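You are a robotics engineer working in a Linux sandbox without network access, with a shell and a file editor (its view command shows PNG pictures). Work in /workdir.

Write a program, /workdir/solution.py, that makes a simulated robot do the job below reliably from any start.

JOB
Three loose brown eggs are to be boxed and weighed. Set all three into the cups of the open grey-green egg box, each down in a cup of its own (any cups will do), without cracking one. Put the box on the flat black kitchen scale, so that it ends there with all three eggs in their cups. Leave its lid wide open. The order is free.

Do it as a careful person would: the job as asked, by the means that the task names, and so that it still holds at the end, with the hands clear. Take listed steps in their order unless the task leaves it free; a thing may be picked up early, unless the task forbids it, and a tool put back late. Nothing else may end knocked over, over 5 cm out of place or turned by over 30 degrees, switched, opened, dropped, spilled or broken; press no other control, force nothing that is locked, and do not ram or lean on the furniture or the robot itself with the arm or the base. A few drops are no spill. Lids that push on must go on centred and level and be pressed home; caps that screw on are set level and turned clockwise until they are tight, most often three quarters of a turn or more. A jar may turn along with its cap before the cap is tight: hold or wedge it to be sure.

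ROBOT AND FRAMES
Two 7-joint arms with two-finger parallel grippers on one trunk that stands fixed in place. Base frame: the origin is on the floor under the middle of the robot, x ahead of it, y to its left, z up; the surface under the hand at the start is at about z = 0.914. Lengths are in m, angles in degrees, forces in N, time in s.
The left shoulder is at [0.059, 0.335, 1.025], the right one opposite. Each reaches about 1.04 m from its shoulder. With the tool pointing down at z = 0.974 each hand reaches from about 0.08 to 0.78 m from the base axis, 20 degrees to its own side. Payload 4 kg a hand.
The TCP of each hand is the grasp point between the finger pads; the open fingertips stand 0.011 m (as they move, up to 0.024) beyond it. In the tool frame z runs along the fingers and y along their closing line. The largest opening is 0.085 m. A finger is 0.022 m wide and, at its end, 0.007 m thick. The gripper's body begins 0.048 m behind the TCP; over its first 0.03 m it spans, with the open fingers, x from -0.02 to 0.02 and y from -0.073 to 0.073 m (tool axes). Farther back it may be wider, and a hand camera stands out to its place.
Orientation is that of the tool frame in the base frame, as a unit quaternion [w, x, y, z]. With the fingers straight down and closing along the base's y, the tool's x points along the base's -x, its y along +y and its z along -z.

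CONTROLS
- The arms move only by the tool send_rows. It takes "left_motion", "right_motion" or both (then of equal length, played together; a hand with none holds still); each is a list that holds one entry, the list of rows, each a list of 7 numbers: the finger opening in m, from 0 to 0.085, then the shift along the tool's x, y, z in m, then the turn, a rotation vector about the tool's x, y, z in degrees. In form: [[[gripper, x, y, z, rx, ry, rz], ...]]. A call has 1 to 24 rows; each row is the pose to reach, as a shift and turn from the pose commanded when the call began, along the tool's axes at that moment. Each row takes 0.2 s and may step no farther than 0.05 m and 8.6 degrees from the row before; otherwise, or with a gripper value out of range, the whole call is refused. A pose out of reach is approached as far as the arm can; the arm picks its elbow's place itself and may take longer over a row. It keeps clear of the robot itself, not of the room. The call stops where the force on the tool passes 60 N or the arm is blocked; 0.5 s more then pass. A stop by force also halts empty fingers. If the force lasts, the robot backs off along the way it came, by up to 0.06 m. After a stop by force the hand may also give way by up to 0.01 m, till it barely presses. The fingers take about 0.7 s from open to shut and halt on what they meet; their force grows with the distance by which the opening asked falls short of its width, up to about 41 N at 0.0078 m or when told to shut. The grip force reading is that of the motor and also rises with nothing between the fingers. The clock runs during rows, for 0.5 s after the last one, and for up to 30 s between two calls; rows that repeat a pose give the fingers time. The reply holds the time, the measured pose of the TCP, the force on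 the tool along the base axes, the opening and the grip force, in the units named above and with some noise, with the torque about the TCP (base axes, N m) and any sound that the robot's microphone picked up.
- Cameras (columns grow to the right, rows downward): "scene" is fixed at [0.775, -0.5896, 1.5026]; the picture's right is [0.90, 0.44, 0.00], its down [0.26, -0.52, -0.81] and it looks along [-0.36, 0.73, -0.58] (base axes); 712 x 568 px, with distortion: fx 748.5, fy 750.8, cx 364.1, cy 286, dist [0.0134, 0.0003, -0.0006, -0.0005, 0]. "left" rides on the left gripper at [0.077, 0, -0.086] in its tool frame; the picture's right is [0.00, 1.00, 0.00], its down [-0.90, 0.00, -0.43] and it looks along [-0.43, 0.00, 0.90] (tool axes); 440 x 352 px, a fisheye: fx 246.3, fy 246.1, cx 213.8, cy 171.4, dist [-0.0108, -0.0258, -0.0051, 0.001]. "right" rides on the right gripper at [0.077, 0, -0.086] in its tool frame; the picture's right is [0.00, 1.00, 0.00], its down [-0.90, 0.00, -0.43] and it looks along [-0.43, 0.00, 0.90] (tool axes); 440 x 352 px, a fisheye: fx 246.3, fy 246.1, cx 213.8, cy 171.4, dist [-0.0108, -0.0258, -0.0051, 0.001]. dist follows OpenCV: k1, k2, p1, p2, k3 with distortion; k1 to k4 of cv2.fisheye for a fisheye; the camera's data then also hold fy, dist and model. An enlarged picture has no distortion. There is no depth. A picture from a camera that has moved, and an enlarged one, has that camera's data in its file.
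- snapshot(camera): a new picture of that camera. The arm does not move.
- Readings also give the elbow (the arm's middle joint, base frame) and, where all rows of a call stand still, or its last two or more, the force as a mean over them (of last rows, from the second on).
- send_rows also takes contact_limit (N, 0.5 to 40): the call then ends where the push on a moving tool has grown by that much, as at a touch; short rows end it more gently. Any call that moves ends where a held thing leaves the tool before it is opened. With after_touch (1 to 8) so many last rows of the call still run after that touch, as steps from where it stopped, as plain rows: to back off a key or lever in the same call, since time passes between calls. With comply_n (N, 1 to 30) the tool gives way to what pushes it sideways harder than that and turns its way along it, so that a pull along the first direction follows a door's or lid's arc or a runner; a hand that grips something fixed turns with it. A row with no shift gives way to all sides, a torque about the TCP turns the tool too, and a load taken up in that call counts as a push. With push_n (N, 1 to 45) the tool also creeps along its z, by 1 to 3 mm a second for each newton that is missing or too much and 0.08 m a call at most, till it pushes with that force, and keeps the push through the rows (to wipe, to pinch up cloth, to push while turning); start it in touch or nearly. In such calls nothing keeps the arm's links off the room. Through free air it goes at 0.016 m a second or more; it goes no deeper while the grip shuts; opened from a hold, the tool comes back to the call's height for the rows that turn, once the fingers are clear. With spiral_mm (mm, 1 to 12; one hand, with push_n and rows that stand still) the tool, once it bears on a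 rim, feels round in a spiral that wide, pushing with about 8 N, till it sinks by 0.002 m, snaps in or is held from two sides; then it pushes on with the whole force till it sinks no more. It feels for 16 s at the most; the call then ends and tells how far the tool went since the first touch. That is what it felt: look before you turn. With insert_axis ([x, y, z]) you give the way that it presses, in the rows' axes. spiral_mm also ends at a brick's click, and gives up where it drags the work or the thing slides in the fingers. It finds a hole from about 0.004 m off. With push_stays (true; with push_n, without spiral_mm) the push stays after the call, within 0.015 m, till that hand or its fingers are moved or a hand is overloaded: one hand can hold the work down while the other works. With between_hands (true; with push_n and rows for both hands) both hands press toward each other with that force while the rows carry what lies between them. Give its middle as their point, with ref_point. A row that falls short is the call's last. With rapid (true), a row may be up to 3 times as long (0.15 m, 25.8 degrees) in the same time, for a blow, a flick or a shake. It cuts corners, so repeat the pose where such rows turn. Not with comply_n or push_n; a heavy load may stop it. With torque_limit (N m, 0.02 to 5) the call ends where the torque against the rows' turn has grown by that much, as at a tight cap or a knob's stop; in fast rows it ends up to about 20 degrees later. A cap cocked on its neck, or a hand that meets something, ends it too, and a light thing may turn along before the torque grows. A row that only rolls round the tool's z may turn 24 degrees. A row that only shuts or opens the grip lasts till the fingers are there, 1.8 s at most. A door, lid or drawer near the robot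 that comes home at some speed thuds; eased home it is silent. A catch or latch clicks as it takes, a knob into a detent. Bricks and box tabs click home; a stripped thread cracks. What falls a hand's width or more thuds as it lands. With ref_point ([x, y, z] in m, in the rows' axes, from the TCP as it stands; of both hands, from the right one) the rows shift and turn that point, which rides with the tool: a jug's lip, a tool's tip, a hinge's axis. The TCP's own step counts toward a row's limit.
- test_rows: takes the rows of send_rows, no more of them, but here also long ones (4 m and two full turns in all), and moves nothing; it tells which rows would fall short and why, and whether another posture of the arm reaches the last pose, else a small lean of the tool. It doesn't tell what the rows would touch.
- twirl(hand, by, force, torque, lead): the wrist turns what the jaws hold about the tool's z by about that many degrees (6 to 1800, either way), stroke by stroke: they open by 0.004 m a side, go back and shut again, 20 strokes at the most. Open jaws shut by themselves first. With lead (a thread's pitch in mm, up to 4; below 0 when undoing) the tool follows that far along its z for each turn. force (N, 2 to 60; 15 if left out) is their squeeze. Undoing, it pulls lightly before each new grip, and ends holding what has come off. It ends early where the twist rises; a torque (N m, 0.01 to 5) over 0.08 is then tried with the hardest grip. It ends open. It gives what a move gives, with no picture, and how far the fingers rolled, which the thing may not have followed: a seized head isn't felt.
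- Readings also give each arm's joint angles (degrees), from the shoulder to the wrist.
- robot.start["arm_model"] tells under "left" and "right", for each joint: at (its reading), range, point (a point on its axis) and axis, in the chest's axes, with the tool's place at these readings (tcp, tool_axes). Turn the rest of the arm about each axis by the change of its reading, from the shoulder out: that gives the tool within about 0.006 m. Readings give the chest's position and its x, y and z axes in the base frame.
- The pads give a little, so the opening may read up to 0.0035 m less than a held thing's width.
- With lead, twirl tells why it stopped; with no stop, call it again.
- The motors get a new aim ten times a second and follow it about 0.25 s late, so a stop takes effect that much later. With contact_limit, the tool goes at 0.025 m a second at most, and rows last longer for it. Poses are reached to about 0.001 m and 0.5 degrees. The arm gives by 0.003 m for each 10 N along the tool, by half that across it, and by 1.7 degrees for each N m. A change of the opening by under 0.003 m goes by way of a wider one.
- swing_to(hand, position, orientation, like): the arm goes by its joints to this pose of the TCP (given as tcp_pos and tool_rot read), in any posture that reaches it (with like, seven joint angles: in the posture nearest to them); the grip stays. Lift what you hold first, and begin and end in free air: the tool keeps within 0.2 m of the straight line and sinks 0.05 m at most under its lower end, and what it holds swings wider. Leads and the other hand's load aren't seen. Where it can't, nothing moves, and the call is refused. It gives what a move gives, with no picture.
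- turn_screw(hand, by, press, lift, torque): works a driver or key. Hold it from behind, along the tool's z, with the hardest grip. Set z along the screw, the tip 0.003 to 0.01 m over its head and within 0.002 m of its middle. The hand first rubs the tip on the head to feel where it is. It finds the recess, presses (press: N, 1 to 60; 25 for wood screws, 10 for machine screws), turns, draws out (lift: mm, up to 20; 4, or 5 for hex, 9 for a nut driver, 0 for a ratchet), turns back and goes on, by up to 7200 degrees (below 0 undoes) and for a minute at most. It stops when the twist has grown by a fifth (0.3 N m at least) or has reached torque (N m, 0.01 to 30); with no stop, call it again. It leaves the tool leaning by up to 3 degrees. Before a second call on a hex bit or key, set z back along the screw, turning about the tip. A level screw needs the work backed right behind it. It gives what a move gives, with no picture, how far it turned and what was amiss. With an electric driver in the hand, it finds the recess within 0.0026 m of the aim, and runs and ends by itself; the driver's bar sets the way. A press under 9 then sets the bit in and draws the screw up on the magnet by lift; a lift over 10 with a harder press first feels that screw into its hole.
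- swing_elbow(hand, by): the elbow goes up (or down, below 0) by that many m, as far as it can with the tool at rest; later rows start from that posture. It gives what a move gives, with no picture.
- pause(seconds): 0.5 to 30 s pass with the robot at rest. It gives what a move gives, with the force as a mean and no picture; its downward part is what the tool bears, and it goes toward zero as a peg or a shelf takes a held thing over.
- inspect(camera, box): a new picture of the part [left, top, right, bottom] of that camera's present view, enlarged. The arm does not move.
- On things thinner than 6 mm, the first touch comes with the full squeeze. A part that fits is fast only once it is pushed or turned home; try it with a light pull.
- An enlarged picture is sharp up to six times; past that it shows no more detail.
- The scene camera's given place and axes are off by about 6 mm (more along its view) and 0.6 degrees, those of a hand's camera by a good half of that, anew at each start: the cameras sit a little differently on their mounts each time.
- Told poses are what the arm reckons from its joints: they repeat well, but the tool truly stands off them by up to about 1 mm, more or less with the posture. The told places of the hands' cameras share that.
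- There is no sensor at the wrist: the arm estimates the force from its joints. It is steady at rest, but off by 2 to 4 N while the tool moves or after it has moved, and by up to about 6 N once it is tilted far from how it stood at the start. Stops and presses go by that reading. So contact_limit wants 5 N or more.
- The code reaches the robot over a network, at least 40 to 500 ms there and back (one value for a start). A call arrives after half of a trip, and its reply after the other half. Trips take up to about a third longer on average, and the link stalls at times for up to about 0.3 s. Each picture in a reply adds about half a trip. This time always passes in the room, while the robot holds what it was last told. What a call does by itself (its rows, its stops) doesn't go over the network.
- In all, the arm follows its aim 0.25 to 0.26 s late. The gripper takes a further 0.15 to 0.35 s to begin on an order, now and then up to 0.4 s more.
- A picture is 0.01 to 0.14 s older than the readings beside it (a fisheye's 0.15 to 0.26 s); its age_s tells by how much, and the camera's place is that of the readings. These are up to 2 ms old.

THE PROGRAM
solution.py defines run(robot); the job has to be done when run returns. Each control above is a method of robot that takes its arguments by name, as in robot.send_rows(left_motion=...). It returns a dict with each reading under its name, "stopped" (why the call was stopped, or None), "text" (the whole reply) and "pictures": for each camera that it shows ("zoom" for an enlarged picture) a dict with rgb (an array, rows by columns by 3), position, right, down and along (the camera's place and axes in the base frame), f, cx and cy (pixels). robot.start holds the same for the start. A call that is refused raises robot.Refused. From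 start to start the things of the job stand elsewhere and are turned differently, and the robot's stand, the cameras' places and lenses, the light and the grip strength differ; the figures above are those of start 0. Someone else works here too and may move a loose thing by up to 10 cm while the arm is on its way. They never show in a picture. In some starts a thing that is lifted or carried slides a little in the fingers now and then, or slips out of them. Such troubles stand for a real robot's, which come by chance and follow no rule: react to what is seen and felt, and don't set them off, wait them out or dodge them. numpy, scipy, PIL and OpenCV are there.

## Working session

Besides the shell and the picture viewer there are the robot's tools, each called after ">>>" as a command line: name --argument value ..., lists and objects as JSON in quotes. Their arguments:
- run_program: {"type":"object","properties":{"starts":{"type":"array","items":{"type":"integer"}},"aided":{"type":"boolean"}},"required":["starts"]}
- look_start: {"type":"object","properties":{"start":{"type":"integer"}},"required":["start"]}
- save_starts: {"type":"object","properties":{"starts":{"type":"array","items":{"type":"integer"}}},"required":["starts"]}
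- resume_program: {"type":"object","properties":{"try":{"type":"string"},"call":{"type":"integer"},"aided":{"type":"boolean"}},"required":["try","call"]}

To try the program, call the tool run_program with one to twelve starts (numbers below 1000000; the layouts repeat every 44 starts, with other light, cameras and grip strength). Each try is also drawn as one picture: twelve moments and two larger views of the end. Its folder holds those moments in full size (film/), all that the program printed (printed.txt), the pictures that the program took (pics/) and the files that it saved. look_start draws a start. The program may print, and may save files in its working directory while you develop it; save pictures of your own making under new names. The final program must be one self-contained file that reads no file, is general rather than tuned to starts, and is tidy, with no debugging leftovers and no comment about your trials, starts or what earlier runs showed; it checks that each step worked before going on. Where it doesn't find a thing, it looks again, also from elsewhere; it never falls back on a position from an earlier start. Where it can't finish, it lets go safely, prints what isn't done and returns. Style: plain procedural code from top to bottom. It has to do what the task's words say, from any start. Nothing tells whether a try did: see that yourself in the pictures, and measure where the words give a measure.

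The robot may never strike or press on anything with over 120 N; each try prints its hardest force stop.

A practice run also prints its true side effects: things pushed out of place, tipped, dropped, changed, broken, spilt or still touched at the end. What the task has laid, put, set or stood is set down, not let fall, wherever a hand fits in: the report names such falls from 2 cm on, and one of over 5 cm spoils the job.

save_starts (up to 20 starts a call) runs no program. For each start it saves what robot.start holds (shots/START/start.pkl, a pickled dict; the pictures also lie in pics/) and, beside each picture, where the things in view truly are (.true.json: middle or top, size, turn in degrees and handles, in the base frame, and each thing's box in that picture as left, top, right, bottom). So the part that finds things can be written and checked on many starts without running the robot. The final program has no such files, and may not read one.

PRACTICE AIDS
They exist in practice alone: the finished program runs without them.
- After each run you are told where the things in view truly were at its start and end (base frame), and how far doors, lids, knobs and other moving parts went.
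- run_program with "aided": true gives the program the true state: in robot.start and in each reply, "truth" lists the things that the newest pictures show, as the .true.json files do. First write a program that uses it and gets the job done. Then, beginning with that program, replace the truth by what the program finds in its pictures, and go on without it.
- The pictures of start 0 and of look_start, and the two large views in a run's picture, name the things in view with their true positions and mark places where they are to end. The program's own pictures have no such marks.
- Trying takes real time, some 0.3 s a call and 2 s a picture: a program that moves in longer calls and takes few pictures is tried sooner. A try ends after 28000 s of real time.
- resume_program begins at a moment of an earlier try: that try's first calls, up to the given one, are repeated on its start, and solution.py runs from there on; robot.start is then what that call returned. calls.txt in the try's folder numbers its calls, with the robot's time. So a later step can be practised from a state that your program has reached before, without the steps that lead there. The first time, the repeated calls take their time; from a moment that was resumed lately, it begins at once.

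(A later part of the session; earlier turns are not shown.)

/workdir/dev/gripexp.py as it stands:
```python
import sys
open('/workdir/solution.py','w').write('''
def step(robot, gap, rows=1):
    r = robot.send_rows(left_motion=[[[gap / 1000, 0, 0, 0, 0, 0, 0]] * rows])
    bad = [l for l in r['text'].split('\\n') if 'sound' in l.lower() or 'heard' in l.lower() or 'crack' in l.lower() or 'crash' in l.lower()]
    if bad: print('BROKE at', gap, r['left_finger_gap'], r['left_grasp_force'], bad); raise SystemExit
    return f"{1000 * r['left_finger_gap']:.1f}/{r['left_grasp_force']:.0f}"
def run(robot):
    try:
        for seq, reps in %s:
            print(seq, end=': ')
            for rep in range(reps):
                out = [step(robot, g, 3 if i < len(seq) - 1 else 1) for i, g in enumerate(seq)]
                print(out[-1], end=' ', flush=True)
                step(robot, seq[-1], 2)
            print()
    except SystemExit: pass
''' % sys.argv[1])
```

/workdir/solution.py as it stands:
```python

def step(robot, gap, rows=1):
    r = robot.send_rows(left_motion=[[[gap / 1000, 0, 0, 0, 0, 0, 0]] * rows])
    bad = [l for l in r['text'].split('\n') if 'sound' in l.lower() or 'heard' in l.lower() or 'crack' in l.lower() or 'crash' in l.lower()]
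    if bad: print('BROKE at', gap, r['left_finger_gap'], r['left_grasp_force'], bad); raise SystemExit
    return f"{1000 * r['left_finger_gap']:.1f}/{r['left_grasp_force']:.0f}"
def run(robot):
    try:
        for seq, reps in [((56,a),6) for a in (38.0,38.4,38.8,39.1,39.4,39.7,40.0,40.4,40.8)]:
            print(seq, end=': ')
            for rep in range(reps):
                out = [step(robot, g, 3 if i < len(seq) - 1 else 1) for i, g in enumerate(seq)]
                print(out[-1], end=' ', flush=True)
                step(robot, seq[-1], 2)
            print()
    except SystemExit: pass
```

>>> resume_program --try "043_start117" --call 44

```text
start 117: the program ran to its end; ended at 147 s after 50 calls; force stops 0; side effects: eggs egg4 broken; eggs doesn't lie flat; picture: runs/053_start117/film.png
truly, at the start (base frame, m): egg middle [0.701, 0.121, 0.934], turned 143.0 degrees; egg box middle [0.675, -0.119, 0.943], turned -54.0 degrees; egg middle [0.439, -0.097, 0.941], turned 24.0 degrees; egg middle [0.447, -0.147, 0.933], turned -51.0 degrees; kitchen scale pan top [0.773, 0.23, 0.932], turned -90.0 degrees; tea towel middle [0.499, 0.31, 0.917], its own corners [[0.404, 0.172, 0.915], [0.41, 0.171, 0.917], [0.41, 0.181, 0.918], [0.407, 0.182, 0.919]], 26% lying open; egg box lid middle [0.767, -0.053, 0.935], turned to 150.0 degrees (shut 0.0, open 150.0); kitchen scale tare button middle [0.669, 0.175, 0.933], slid to -0.0 (shut 0.0, open 0.002)
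truly, at the end (base frame, m): egg middle [8.106, -54.232, -60.009], turned 140.0 degrees; egg box middle [0.776, 0.236, 0.961], turned -62.0 degrees; egg middle [0.439, -0.097, 0.941], turned 24.0 degrees; egg middle [0.447, -0.147, 0.933], turned -51.0 degrees; kitchen scale pan top [0.771, 0.232, 0.932], turned -92.0 degrees; kitchen scale tare button middle [0.665, 0.181, 0.933], slid to -0.0 (shut 0.0, open 0.002); kitchen scale middle [0.753, 0.233, 0.923], turned -92.0 degrees; egg box lid middle [0.875, 0.29, 0.953], turned to 150.0 degrees (shut 0.0, open 150.0); tea towel middle [0.499, 0.31, 0.917], its own corners [[0.404, 0.172, 0.915], [0.41, 0.171, 0.917], [0.41, 0.181, 0.918], [0.407, 0.182, 0.919]], 26% lying open; oven glove middle [0.799, 0.471, 0.928], turned 5.0 degrees; dip dish middle [1.03, -0.05, 0.929], turned -90.0 degrees; glass storage jar middle [1.09, 0.11, 0.996], turned -90.0 degrees; lid middle [1.09, 0.11, 1.081], turned -90.0 degrees; funnel middle [1.08, 0.27, 0.976], turned -90.0 degrees
truly, parts that move: egg box lid turns from 0 (shut) to 150 (open) degrees: 150 at the start, 150 to 150 on the way, 150 at the end; kitchen scale tare button slides from 0 (shut) to 2 (open) mm: -0 at the start, -0 to -0 on the way, -0 at the end
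(56, 37.2): 40.8/14 40.8/17 40.8/16 40.8/17 
(56, 36.6): 41.3/20 41.6/24 41.6/23 41.6/23 
(56, 36.0): 41.6/22 41.6/22 41.6/22 41.6/22 
(56, 35.4): 41.6/32 41.6/28 41.6/28 41.6/28 
(56, 34.8): BROKE at 34.8 0.0343 0.2 ['heard: crash']
```

```bash
cd /workdir/dev; python gripexp.py "[((56,a),6) for a in (38.0,38.4,38.8,39.1,39.4,39.7,40.0,40.4,40.8)]"
```

```text
(no output)
```

>>> resume_program --try "043_start117" --call 44

```text
start 117: the program ran to its end; ended at 233 s after 113 calls; force stops 0; side effects: eggs egg4 broken; eggs doesn't lie flat; picture: runs/054_start117/film.png
truly, at the start (base frame, m): egg middle [0.701, 0.121, 0.934], turned 143.0 degrees; egg box middle [0.675, -0.119, 0.943], turned -54.0 degrees; egg middle [0.439, -0.097, 0.941], turned 24.0 degrees; egg middle [0.447, -0.147, 0.933], turned -51.0 degrees; kitchen scale pan top [0.773, 0.23, 0.932], turned -90.0 degrees; tea towel middle [0.499, 0.31, 0.917], its own corners [[0.404, 0.172, 0.915], [0.41, 0.171, 0.917], [0.41, 0.181, 0.918], [0.407, 0.182, 0.919]], 26% lying open; egg box lid middle [0.767, -0.053, 0.935], turned to 150.0 degrees (shut 0.0, open 150.0); kitchen scale tare button middle [0.669, 0.175, 0.933], slid to -0.0 (shut 0.0, open 0.002)
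truly, at the end (base frame, m): egg middle [8.107, -54.232, -60.009], turned 139.0 degrees; egg box middle [0.775, 0.236, 0.961], turned -62.0 degrees; egg middle [0.439, -0.097, 0.941], turned 24.0 degrees; egg middle [0.447, -0.147, 0.933], turned -51.0 degrees; kitchen scale pan top [0.771, 0.233, 0.932], turned -92.0 degrees; kitchen scale tare button middle [0.665, 0.182, 0.933], slid to -0.0 (shut 0.0, open 0.002); kitchen scale middle [0.753, 0.234, 0.923], turned -92.0 degrees; egg box lid middle [0.876, 0.29, 0.953], turned to 150.0 degrees (shut 0.0, open 150.0); tea towel middle [0.499, 0.31, 0.917], its own corners [[0.404, 0.172, 0.915], [0.41, 0.171, 0.917], [0.41, 0.181, 0.918], [0.407, 0.182, 0.919]], 26% lying open; oven glove middle [0.799, 0.471, 0.928], turned 5.0 degrees; dip dish middle [1.03, -0.05, 0.929], turned -90.0 degrees; glass storage jar middle [1.09, 0.11, 0.996], turned -90.0 degrees; lid middle [1.09, 0.11, 1.081], turned -90.0 degrees; funnel middle [1.08, 0.27, 0.976], turned -90.0 degrees
truly, parts that move: egg box lid turns from 0 (shut) to 150 (open) degrees: 150 at the start, 150 to 150 on the way, 150 at the end; kitchen scale tare button slides from 0 (shut) to 2 (open) mm: -0 at the start, -0 to -0 on the way, -0 at the end
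(56, 38.0): 40.8/13 40.8/13 40.8/10 40.8/10 40.8/10 40.8/13 
(56, 38.4): 41.3/10 41.3/10 41.3/11 41.3/10 41.3/10 41.6/14 
(56, 38.8): 41.6/10 41.6/11 41.6/10 41.6/11 41.6/11 41.6/10 
(56, 39.1): 41.6/10 41.6/10 41.6/8 41.6/7 41.6/7 41.6/7 
(56, 39.4): 41.6/10 41.6/9 41.6/10 41.6/9 41.6/10 41.6/9 
(56, 39.7): 41.6/5 41.6/15 41.6/8 41.6/14 41.6/9 41.6/8 
(56, 40.0): 41.6/5 BROKE at 40.0 0.04 0.1 ['heard: crash']
```

```bash
cd /workdir/dev; ls; ls src; wc -l src/*; grep -n "def grip_egg" -A70 src/h_act.py; cat gripexp.py
```

```text
a.png
b.png
build.py
cal.py
cam.py
clean_043.py
col.py
e1.py
e2.py
e3.py
e4.py
e5.py
ed.py
eggshape.py
emu.py
exp1.py
exp2.py
expo.py
falls.py
faults.py
feat.py
fing.py
fing2.py
fullbox.py
fullbox2.py
fullbox3.py
fullbox4.py
geo.py
grid.py
gripexp.py
help0.py
help1.py
help2.py
hook.py
hov.py
hov2.py
kin.py
lib.py
lib0.py
log.py
m0.png
m12.png
m24.png
m36.png
mkresume.py
mont.py
p1.txt
p2.txt
plantest.py
probe.py
replay.py
ridge.py
sc.py
seat.py
src
src_v1
src_v2
summ.py
top.py
truth.py
v56.py
v74.py
v82.py
v83.py
vote.py
vote2.py
a_head.py
b_geometry.py
c_camera.py
d_find.py
d_state.py
e_arm.py
f_plan.py
g_move.py
h_act.py
   48 src/a_head.py
   97 src/b_geometry.py
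  188 src/c_camera.py
  318 src/d_find.py
   26 src/d_state.py
  147 src/e_arm.py
  291 src/f_plan.py
   90 src/g_move.py
  287 src/h_act.py
 1492 total
24:def grip_egg(job, hand, width):
25-    """Close in on the egg until the pads press lightly, far short of what cracks a shell.
26-
27-    The fingers stop short of the shell, then meet it in one step: to end only just on it can make the drive kick.
28-    """
29-    for gap in [*np.arange(width + 0.001, job['gap'][hand] - 0.003, 0.0042)[::-1], width - 0.0042, width - 0.0073]:
30-        touching = job['now'][hand + '_grasp_force'] > 1.2
31-        set_fingers(job, hand, job['gap'][hand] - 0.0031 if touching else gap)
32-        if job['now'][hand + '_grasp_force'] > 4.5:
33-            return True
34-    return False
35-
36-
37-def look_at_egg(job, hand, egg):
38-    """The egg as the hand sees it from close by, or None if it is no longer about there.
39-
40-    One view tells little of how an egg lies, so another way of lying has to fit far better to count.
41-    """
42-    views = [take_picture(job, hand)]
43-    same, other = refit_egg([egg], views, (0.012, 0.012, 0.002, 4, 4, 15)), refit_egg(resting_eggs(egg), views)
44-    seen = other if other['match'] > same['match'] + 0.2 else same
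45-    return seen if seen['match'] > 0.6 and seen['seen'] > 0.5 and norm(seen['at'] - egg['at']) < 0.015 else None
46-
47-
48-def look_at_box(job, view):
49-    """Note where the box stands as the hand sees it from close by; False if it is no longer about there."""
50-    box = refit_box(job['world']['box'], [view], (0.004, 0.004, 0, 0, 0, 2.5))
51-    found = box['match'] > 0.48 and looks_like_box([view], box)
52-    if found:
53-        job['world']['box'] = box
54-    return found
55-
56-
57-def take_egg(job, plan):
58-    """Look at the egg from just above it, grip it and lift it. Gives the plan as it turns out, or None."""
59-    hand, world, egg = plan['hand'], job['world'], plan['egg']
60-    for _ in range(3):
61-        seen = travel(job, hand, plan['grip']['above'], WIDE, world) and look_at_egg(job, hand, egg)
62-        if not seen:
63-            return None
64-        egg.update(seen)
65-        plan = plan_egg(job, hand, egg, plan['final'])
66-        if not plan:
67-            return None
68-        if near(plan['grip']['above'], hand_pose(job, hand)):
69-            break
70-    grip = plan['grip']
71-    if not (travel(job, hand, grip['above'], grip['gap'], world)
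72-            and go(job, hand, shifted(grip['pose'], 0.035 * Z), grip['gap'])
73-            and lower(job, hand, [grip['pose']], grip['gap'], 0.003) and grip_egg(job, hand, grip['width'])):
74-        job['failed'].append(grip['pose'])
75-        return None
76-    held = in_hand(egg, hand_pose(job, hand))
77-    held['at'][1] = 0
78-    world['eggs'] = [other for other in world['eggs'] if other is not egg]
79-    job['holding'][hand] = dict(held, width=grip['width'], pose=grip['pose'])
80-    rise(job, hand, 0.025, job['gap'][hand])
81-    return plan if squeezing(job, hand) else None
82-
83-
84-def look_at_held_egg(job, hand, view):
85-    """Note where the egg now sits between the fingers; False if it is gone."""
86-    pose, held = hand_pose(job, hand), job['holding'][hand]
87-    seen = refit_egg([out_of_hand(held, pose)], [view], (0.004, 0.004, 0.004, 12, 12, 12))
88-    if seen['match'] > 0.55:
89-        held.update(in_hand(seen, pose))
90-    return squeezing(job, hand)
91-
92-
93-def best_place(job, hand, options, world):
94-    best = best_options(job['arms'][hand], from_here(job, hand, options), world, 1)
import sys
open('/workdir/solution.py','w').write('''
def step(robot, gap, rows=1):
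    r = robot.send_rows(left_motion=[[[gap / 1000, 0, 0, 0, 0, 0, 0]] * rows])
    bad = [l for l in r['text'].split('\\n') if 'sound' in l.lower() or 'heard' in l.lower() or 'crack' in l.lower() or 'crash' in l.lower()]
    if bad: print('BROKE at', gap, r['left_finger_gap'], r['left_grasp_force'], bad); raise SystemExit
    return f"{1000 * r['left_finger_gap']:.1f}/{r['left_grasp_force']:.0f}"
def run(robot):
    try:
        for seq, reps in %s:
            print(seq, end=': ')
            for rep in range(reps):
                out = [step(robot, g, 3 if i < len(seq) - 1 else 1) for i, g in enumerate(seq)]
                print(out[-1], end=' ', flush=True)
                step(robot, seq[-1], 2)
            print()
    except SystemExit: pass
''' % sys.argv[1])
```

```bash
cd /workdir/dev; cat src/a_head.py src/g_move.py src/h_act.py
```

```text
"""Put the open egg box on the kitchen scale and set three eggs into its cups.

The program goes round one loop: look at the counter from both hands, choose the
next thing to move, move it, and look again. The empty box goes first, so that no
egg rides in it. What the arm beside the scale cannot reach is first set down nearer.

A pose of a tool is six numbers: the TCP, the way the fingers lean along the base's
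x and y (degrees from straight down) and the spin about their own axis.
"""
import cv2
import numpy as np
from scipy.ndimage import distance_transform_edt, map_coordinates, maximum_filter
from scipy.spatial.transform import Rotation

HANDS = ('left', 'right')
X, Y, Z = np.eye(3)
DOWN = np.diag([-1.0, 1.0, -1.0])
COUNTER = 0.914
WIDE = 0.085
LOOKOUTS = ({'left': (0.38, 0.12, 1.30, 35, -16, 155), 'right': (0.38, -0.33, 1.30, 38, 3, 185)},
            {'left': (0.53, 0.20, 1.24, 26, -16, 150), 'right': (0.53, -0.27, 1.24, 29, 8, 195)},
            {'left': (0.34, 0.25, 1.20, 15, -22, 125), 'right': (0.36, -0.22, 1.20, 22, -12, 150)})
ASIDE = {'left': (0.36, 0.42, 1.30, 35, 0, 160), 'right': (0.36, -0.55, 1.30, 35, 0, 185)}
MAP_CORNER, MAP_CELL, MAP_SHAPE = np.array([0.2, -0.75]), 0.005, (170, 280)

# An egg is measured from the middle of its widest ring; its axis runs to the pointed end.
EGG_COUNT = 3
EGG_RADIUS, EGG_BLUNT, EGG_POINTED = 0.0207, 0.022, 0.033
EGG_OFFSET = (EGG_POINTED - EGG_BLUNT) / 2  # from there to the middle of its length

# The box's frame: origin under the middle of the tray, x along the rows, y toward the lid.
RIM, CUP_RADIUS, CUP_FLOOR = 0.0335, 0.023, 0.0035
CUPS = np.array([(x, y, RIM) for y in (-0.025, 0.025) for x in (-0.05, 0.0, 0.05)])
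TRAY = np.array([0.078, 0.053, 0.017])
HINGE = np.array([0.0, 0.054, 0.035])
HEEL = np.array([0.0, 0.04, 0.0])  # the empty box tips back over this edge, onto its lid
LID_RISE, BOX_TIP = 30, 16

# The scale's frame: origin under its middle, x away from the display.
SCALE = np.array([0.11, 0.085, 0.009])
PAN = np.array([0.018, 0.0, 0.018])

# Edges of one open finger and of the palm as the hand's camera sees them, in the tool's frame.
FINGER_EDGES = 0.001 * np.array([
    [(-4.5, -42.1, 9.0), (7.3, -42.2, 9.4)], [(-9.3, -42.3, -21.1), (-9.8, -42.6, 2.8)],
    [(8.4, -45.2, 11.5), (8.8, -49.6, 11.4)], [(16.5, -21.3, -58.9), (16.5, -29.4, -49.5)],
    [(8.5, -7.7, -47.8), (9.1, -13.1, -47.9)], [(6.0, -1.2, -48.1), (7.9, -5.4, -48.0)],
    [(6.3, -56.7, 0.7), (6.1, -56.9, -13.7)], [(12.7, -73.1, -43.9), (12.8, -71.2, -58.0)]])


# ---------------------------------------------------------------- moving

def hand_pose(job, hand):
    w, x, y, z = job['now'][hand + '_tool_rot']
    return pose_of(np.array(job['now'][hand + '_tcp_pos']), Rotation.from_quat([x, y, z, w]).as_matrix(),
                   job['spin'][hand])


def hand_joints(job, hand):
    return np.array(job['now'][hand + '_joint angles'])


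def squeezing(job, hand):
    return job['now'][hand + '_grasp_force'] > 2.5 and job['now'][hand + '_finger_gap'] > 0.008


def spaced(start, goal, pace):
    """Poses from start to goal, a row apart."""
    axes = tool_axes(np.linspace(start, goal, 9))
    rows = max(norm((goal - start)[:3]) / pace, 8 * turn_between(axes[:-1], axes[1:]).max() / 7.5)
    return list(np.linspace(start, goal, int(rows) + 2)[1:])


def drive(job, hand, poses, gap, **limits):
    """Send the tool through the poses; False if it was stopped or fell short."""
    for first in range(0, len(poses), 22):
        start, part = hand_pose(job, hand), np.array(poses[first:first + 22])
        axes = tool_axes(start)
        rows = np.column_stack([np.full(len(part), gap), (part[:, :3] - start[:3]) @ axes,
                                Rotation.from_matrix(axes.T @ tool_axes(part)).as_rotvec(degrees=True)])
        job['now'] = job['robot'].send_rows(**{hand + '_motion': [rows.tolist()]}, **limits)
        job['spin'][hand], job['gap'][hand] = (start[5] + part[-1, 5]) / 2, gap
        end = hand_pose(job, hand)
        job['spin'][hand] = end[5]
        if job['now']['stopped'] or norm((end - part[-1])[:3]) > 0.006 or norm((end - part[-1])[3:]) > 3:
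            return False
    return True


def go(job, hand, goal, gap):
    """Go slowly and straight to a pose."""
    return drive(job, hand, spaced(hand_pose(job, hand), goal, 0.012), gap)


def set_fingers(job, hand, gap):
    return drive(job, hand, [hand_pose(job, hand)], gap)


def travel(job, hand, goal, gap, world, load=None):
    """Go to a pose over whatever lies on the way, and come to rest there."""
    start = hand_pose(job, hand)
    pace, balls = (0.04, hand_balls(gap)) if load is None else (0.028, np.vstack([hand_balls(gap), load]))
    line = np.array([start] + spaced(start, goal, pace))
    lifts = np.arange(0, 0.2, 0.01)
    room = np.min(clearances(shifted(line[:, None], lifts[:, None] * Z), balls, world), axis=0)
    needed = lifts[np.minimum(room, 0.018).argmax(1)]
    rows_apart = np.abs(np.subtract.outer(np.arange(len(line)), np.arange(len(line))))
    line[:, 2] += (needed - 0.012 * np.maximum(rows_apart - 1, 0)).max(1)
    spare, way = outreach(job['arms'][hand], line)
    line[:, :2] -= (np.maximum(0.008 - spare, 0) / norm(way[:, :2]) ** 2)[:, None] * way[:, :2]
    return drive(job, hand, spaced(start, line[0], pace) + list(line[1:]) + spaced(line[-1], goal, pace) + [goal], gap)


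def go_to_lookout(job, hand, lookout):
    """Raise the open hand to a pose for looking, with its last joint unwound."""
    start, arm = hand_pose(job, hand), job['arms'][hand]
    if norm(start[:3] - lookout[:3]) < 0.005 and job['gap'][hand] == WIDE:
        return
    goals = np.array([lookout, lookout], float)
    goals[:, 5] = start[5] + (lookout[5] - start[5]) % 360 - np.array([0, 360])
    joints, slack = follow(arm, np.tile(hand_joints(job, hand), (2, 1)), np.tile(start, (2, 1)), goals)
    best = np.argmin(np.abs(joints[:, 6]) + 400 * (slack < 3))
    if slack[best] >= 3 and travel(job, hand, goals[best], WIDE, job['world']):
        return
    start = hand_pose(job, hand)
    go(job, hand, shifted(start, max(COUNTER + 0.25 - start[2], 0) * Z), job['gap'][hand])
    x, y, z, w = Rotation.from_matrix(tool_axes(goals[0])).as_quat().tolist()
    try:
        job['now'] = job['robot'].swing_to(hand=hand, position=list(lookout[:3]), orientation=[w, x, y, z])
    except job['robot'].Refused:
        pass  # the pictures are then taken from where the hand is
    set_fingers(job, hand, WIDE)


def go_to_lookouts(job, lookouts):
    """The lower hand goes first, out from under the other."""
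    for hand in sorted(HANDS, key=lambda hand: hand_pose(job, hand)[2]):
        go_to_lookout(job, hand, lookouts[hand])


# ---------------------------------------------------------------- the steps of the job

def lower(job, hand, poses, gap, short):
    """Go down through the poses, feeling for a touch; True if that ends at most so far short."""
    for _ in range(2):
        start = hand_pose(job, hand)
        keys = [start] + [pose for pose in poses[:-1] if pose[2] < start[2]] + poses[-1:]
        rows = [pose for a, b in zip(keys, keys[1:]) for pose in spaced(a, b, 0.004)]
        drive(job, hand, rows, gap, contact_limit=6)
        if norm((hand_pose(job, hand) - poses[-1])[:3]) < short:
            return True
        if job['now'][hand + '_wrist_force'][2] > 5:
            break
    return False


def rise(job, hand, height, gap):
    goal = shifted(hand_pose(job, hand), height * Z)
    drive(job, hand, spaced(hand_pose(job, hand), goal, 0.015) + [goal], gap)


def grip_egg(job, hand, width):
    """Close in on the egg until the pads press lightly, far short of what cracks a shell.

    The fingers stop short of the shell, then meet it in one step: to end only just on it can make the drive kick.
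    """
    for gap in [*np.arange(width + 0.001, job['gap'][hand] - 0.003, 0.0042)[::-1], width - 0.0042, width - 0.0073]:
        touching = job['now'][hand + '_grasp_force'] > 1.2
        set_fingers(job, hand, job['gap'][hand] - 0.0031 if touching else gap)
        if job['now'][hand + '_grasp_force'] > 4.5:
            return True
    return False


def look_at_egg(job, hand, egg):
    """The egg as the hand sees it from close by, or None if it is no longer about there.

    One view tells little of how an egg lies, so another way of lying has to fit far better to count.
    """
    views = [take_picture(job, hand)]
    same, other = refit_egg([egg], views, (0.012, 0.012, 0.002, 4, 4, 15)), refit_egg(resting_eggs(egg), views)
    seen = other if other['match'] > same['match'] + 0.2 else same
    return seen if seen['match'] > 0.6 and seen['seen'] > 0.5 and norm(seen['at'] - egg['at']) < 0.015 else None


def look_at_box(job, view):
    """Note where the box stands as the hand sees it from close by; False if it is no longer about there."""
    box = refit_box(job['world']['box'], [view], (0.004, 0.004, 0, 0, 0, 2.5))
    found = box['match'] > 0.48 and looks_like_box([view], box)
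    if found:
        job['world']['box'] = box
    return found


def take_egg(job, plan):
    """Look at the egg from just above it, grip it and lift it. Gives the plan as it turns out, or None."""
    hand, world, egg = plan['hand'], job['world'], plan['egg']
    for _ in range(3):
        seen = travel(job, hand, plan['grip']['above'], WIDE, world) and look_at_egg(job, hand, egg)
        if not seen:
            return None
        egg.update(seen)
        plan = plan_egg(job, hand, egg, plan['final'])
        if not plan:
            return None
        if near(plan['grip']['above'], hand_pose(job, hand)):
            break
    grip = plan['grip']
    if not (travel(job, hand, grip['above'], grip['gap'], world)
            and go(job, hand, shifted(grip['pose'], 0.035 * Z), grip['gap'])
            and lower(job, hand, [grip['pose']], grip['gap'], 0.003) and grip_egg(job, hand, grip['width'])):
        job['failed'].append(grip['pose'])
        return None
    held = in_hand(egg, hand_pose(job, hand))
    held['at'][1] = 0
    world['eggs'] = [other for other in world['eggs'] if other is not egg]
    job['holding'][hand] = dict(held, width=grip['width'], pose=grip['pose'])
    rise(job, hand, 0.025, job['gap'][hand])
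    return plan if squeezing(job, hand) else None


def look_at_held_egg(job, hand, view):
    """Note where the egg now sits between the fingers; False if it is gone."""
    pose, held = hand_pose(job, hand), job['holding'][hand]
    seen = refit_egg([out_of_hand(held, pose)], [view], (0.004, 0.004, 0.004, 12, 12, 12))
    if seen['match'] > 0.55:
        held.update(in_hand(seen, pose))
    return squeezing(job, hand)


def best_place(job, hand, options, world):
    best = best_options(job['arms'][hand], from_here(job, hand, options), world, 1)
    return subset(best, 0) if len(best['cost']) else None


def egg_place(job, hand, to_cup):
    """The best place for the egg as it is held now, or None."""
    world, held = job['world'], job['holding'][hand]
    if to_cup:
        world = dict(world, box=level_box(world['box']))
    return best_place(job, hand, egg_places(job, out_of_hand(held, held['pose']), held, to_cup, world), world)


def carry_egg(job, hand, place, to_cup):
    """Carry the egg over its place and look again. Gives the place as it turns out, or None."""
    world = job['world']
    for _ in range(3):
        if not (place and travel(job, hand, place['above'], job['gap'][hand], world, egg_balls(job['holding'][hand]))):
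            return None
        view = take_picture(job, hand)
        if not look_at_held_egg(job, hand, view) or (to_cup and not look_at_box(job, view)):
            return None
        place = egg_place(job, hand, to_cup)
        if place and near(place['above'], hand_pose(job, hand)):
            break
    return place


def set_egg_down(job, hand, place, to_cup):
    """Lower the egg and let go. The first one in the box rocks it level on the way down."""
    world, gap, held = job['world'], job['gap'][hand], job['holding'][hand]
    entry = place['pose']
    if to_cup:
        cup = CUPS[place['cup']]
        entry = shifted(entry, placed(world['box'], cup) - placed(level_box(world['box']), cup))
    top = shifted(entry, max(place['above'][2] - entry[2], 0.04 if to_cup else 0) * Z)
    if not (travel(job, hand, top, gap, world, egg_balls(held))
            and go(job, hand, shifted(entry, (0.025 if to_cup else 0.012) * Z), gap)
            and lower(job, hand, [shifted(entry, 0.003 * Z), place['pose']], gap, 0.006 if to_cup else 0.012)):
        job['failed'].append(place['pose'])
        return False
    set_fingers(job, hand, place['gap'] + held['width'] - 2 * EGG_RADIUS if to_cup else place['gap'])
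    world['eggs'].append(dict(out_of_hand(job['holding'].pop(hand), hand_pose(job, hand)), may_roll=not to_cup))
    if to_cup:
        world['box'] = standing_box(*box_stance(world['box'])[:2], 0)
    rise(job, hand, 0.06, job['gap'][hand])
    return True


def move_egg(job, plan):
    plan = take_egg(job, plan)
    place = plan and carry_egg(job, plan['hand'], plan['place'], plan['final'])
    return bool(place) and set_egg_down(job, plan['hand'], place, plan['final'])


def take_box(job, plan):
    """Look at the box from just above it, pinch the wall between two cups and lift it. Gives the plan, or None."""
    hand, world = plan['hand'], job['world']
    for _ in range(3):
        if not (travel(job, hand, plan['grip']['above'], WIDE, world) and look_at_box(job, take_picture(job, hand))):
            return None
        plan = plan_box(job, hand, plan['final'])
        if not plan:
            return None
        if near(plan['grip']['above'], hand_pose(job, hand)):
            break
    grip = plan['grip']
    if not (travel(job, hand, grip['above'], grip['gap'], world)
            and go(job, hand, (grip['above'] + grip['pose']) / 2, grip['gap'])
            and lower(job, hand, [grip['pose']], grip['gap'], 0.004)
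            and set_fingers(job, hand, 0) and squeezing(job, hand)):
        job['failed'].append(grip['pose'])
        return None
    job['holding'][hand] = in_hand(world['box'], hand_pose(job, hand))
    rise(job, hand, 0.04, 0)
    return plan if squeezing(job, hand) else None


def box_place(job, hand, to_scale):
    """The best place for the box as it is held now, or None."""
    world = without_box(job['world'])
    return best_place(job, hand, box_places(job['holding'][hand], stances_for(job, to_scale, world)), world)


def carry_box(job, hand, place, to_scale):
    """Carry the box over its place and look again. Gives the place as it turns out, or None."""
    for _ in range(3):
        held = job['holding'][hand]
        if not (place and travel(job, hand, place['above'], 0, without_box(job['world']), box_balls(held))
                and squeezing(job, hand)):
            return None
        views, pose = [take_picture(job, hand)], hand_pose(job, hand)
        box = refit_box(out_of_hand(held, pose), views, (0.006, 0.006, 0.006, 6, 6, 6))
        if box['match'] > 0.55:
            job['holding'][hand] = in_hand(box, pose)
        place = box_place(job, hand, to_scale)
        if place and near(place['above'], pose):
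            break
    return place


def set_box_down(job, hand, place, to_scale):
    """Lower the box until it bears, let go and draw the fingers out of its cups."""
    if not (travel(job, hand, place['above'], 0, without_box(job['world']), box_balls(job['holding'][hand]))
            and go(job, hand, shifted(place['pose'], 0.022 * Z), 0)
            and lower(job, hand, [shifted(place['pose'], -0.002 * Z)], 0, 0.022)):
        job['failed'].append(place['pose'])
        return False
    set_fingers(job, hand, place['gap'])
    pose = hand_pose(job, hand)
    foot, yaw, _ = box_stance(out_of_hand(job['holding'].pop(hand), pose))
    foot[2] = COUNTER + PAN[2] * to_scale
    job['world']['box'] = standing_box(foot, yaw, BOX_TIP)
    go(job, hand, shifted(pose, 0.07 * unit(Z - tool_axes(pose)[:, 2])), place['gap'])
    return True


def move_box(job, plan):
    plan = take_box(job, plan)
    place = plan and carry_box(job, plan['hand'], plan['place'], plan['final'])
    return bool(place) and set_box_down(job, plan['hand'], place, plan['final'])


def let_go_here(job, hand):
    """Lower whatever the hand holds until it bears, open the fingers a little and back away."""
    if job['holding'].pop(hand, None) and squeezing(job, hand):
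        lower(job, hand, [shifted(hand_pose(job, hand), -0.2 * Z)], job['gap'][hand], 0)
    gap = min(job['now'][hand + '_finger_gap'] + 0.01, WIDE)
    set_fingers(job, hand, gap)
    rise(job, hand, 0.06, gap)


def free_hand(job, hand):
    """After a step that went wrong: put what the hand still holds on a free part of the counter."""
    for _ in range(2):
        if hand in job['holding'] and squeezing(job, hand):
            rise(job, hand, 0.03, job['gap'][hand])
            if 'axis' in job['holding'][hand]:
                place = carry_egg(job, hand, egg_place(job, hand, False), False)
                done = place and set_egg_down(job, hand, place, False)
            else:
                place = carry_box(job, hand, box_place(job, hand, False), False)
                done = place and set_box_down(job, hand, place, False)
            if done:
                return
    let_go_here(job, hand)


def left_to_do(world):
    """What of the job is not done, in words."""
    missing = [f'the {name} was not found' for name in ('scale', 'box') if not world[name]]
    if missing:
        return missing
    if not on_pan(world):
        missing.append('the box is not on the scale')
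    if len(taken_cups(world)) < EGG_COUNT:
        missing.append(f'only {len(taken_cups(world))} of {EGG_COUNT} eggs are seen in their cups')
    return missing


def work(job):
    """Look and move things until the job is seen to be done or no way is left."""
    stuck = 0
    survey(job)
    for _ in range(20):
        if not left_to_do(job['world']):
            return
        plan = job['world']['scale'] and job['world']['box'] and next_plan(job)
        stuck = 0 if plan else stuck + 1
        if stuck == 3:
            return
        if plan:
            idle = HANDS[plan['hand'] == 'left']
            go_to_lookout(job, idle, ASIDE[idle])
            if not (move_egg(job, plan) if 'egg' in plan else move_box(job, plan)):
                free_hand(job, plan['hand'])
        survey(job)


def run(robot):
    job = dict(robot=robot, now=robot.start, arms={hand: arm_model(robot.start, hand) for hand in HANDS},
               spin=dict.fromkeys(HANDS, 0.0), gap=dict.fromkeys(HANDS, WIDE), tint={}, holding={}, failed=[],
               world=dict(scale=None, box=None, eggs=[], free=np.zeros(MAP_SHAPE)))
    job['mount'] = {hand: mount_error(robot.start['pictures'][hand], hand_pose(job, hand)) for hand in HANDS}
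    try:
        work(job)
    except robot.Refused as refusal:
        print(f'The robot refused a call: {refusal}')
        for hand in list(job['holding']):
            let_go_here(job, hand)
    missing = left_to_do(job['world'])
    if missing:
        print(f"Not done: {'; '.join(missing)}.")
    else:
        print('The box is on the scale with all three eggs in their cups.')
```

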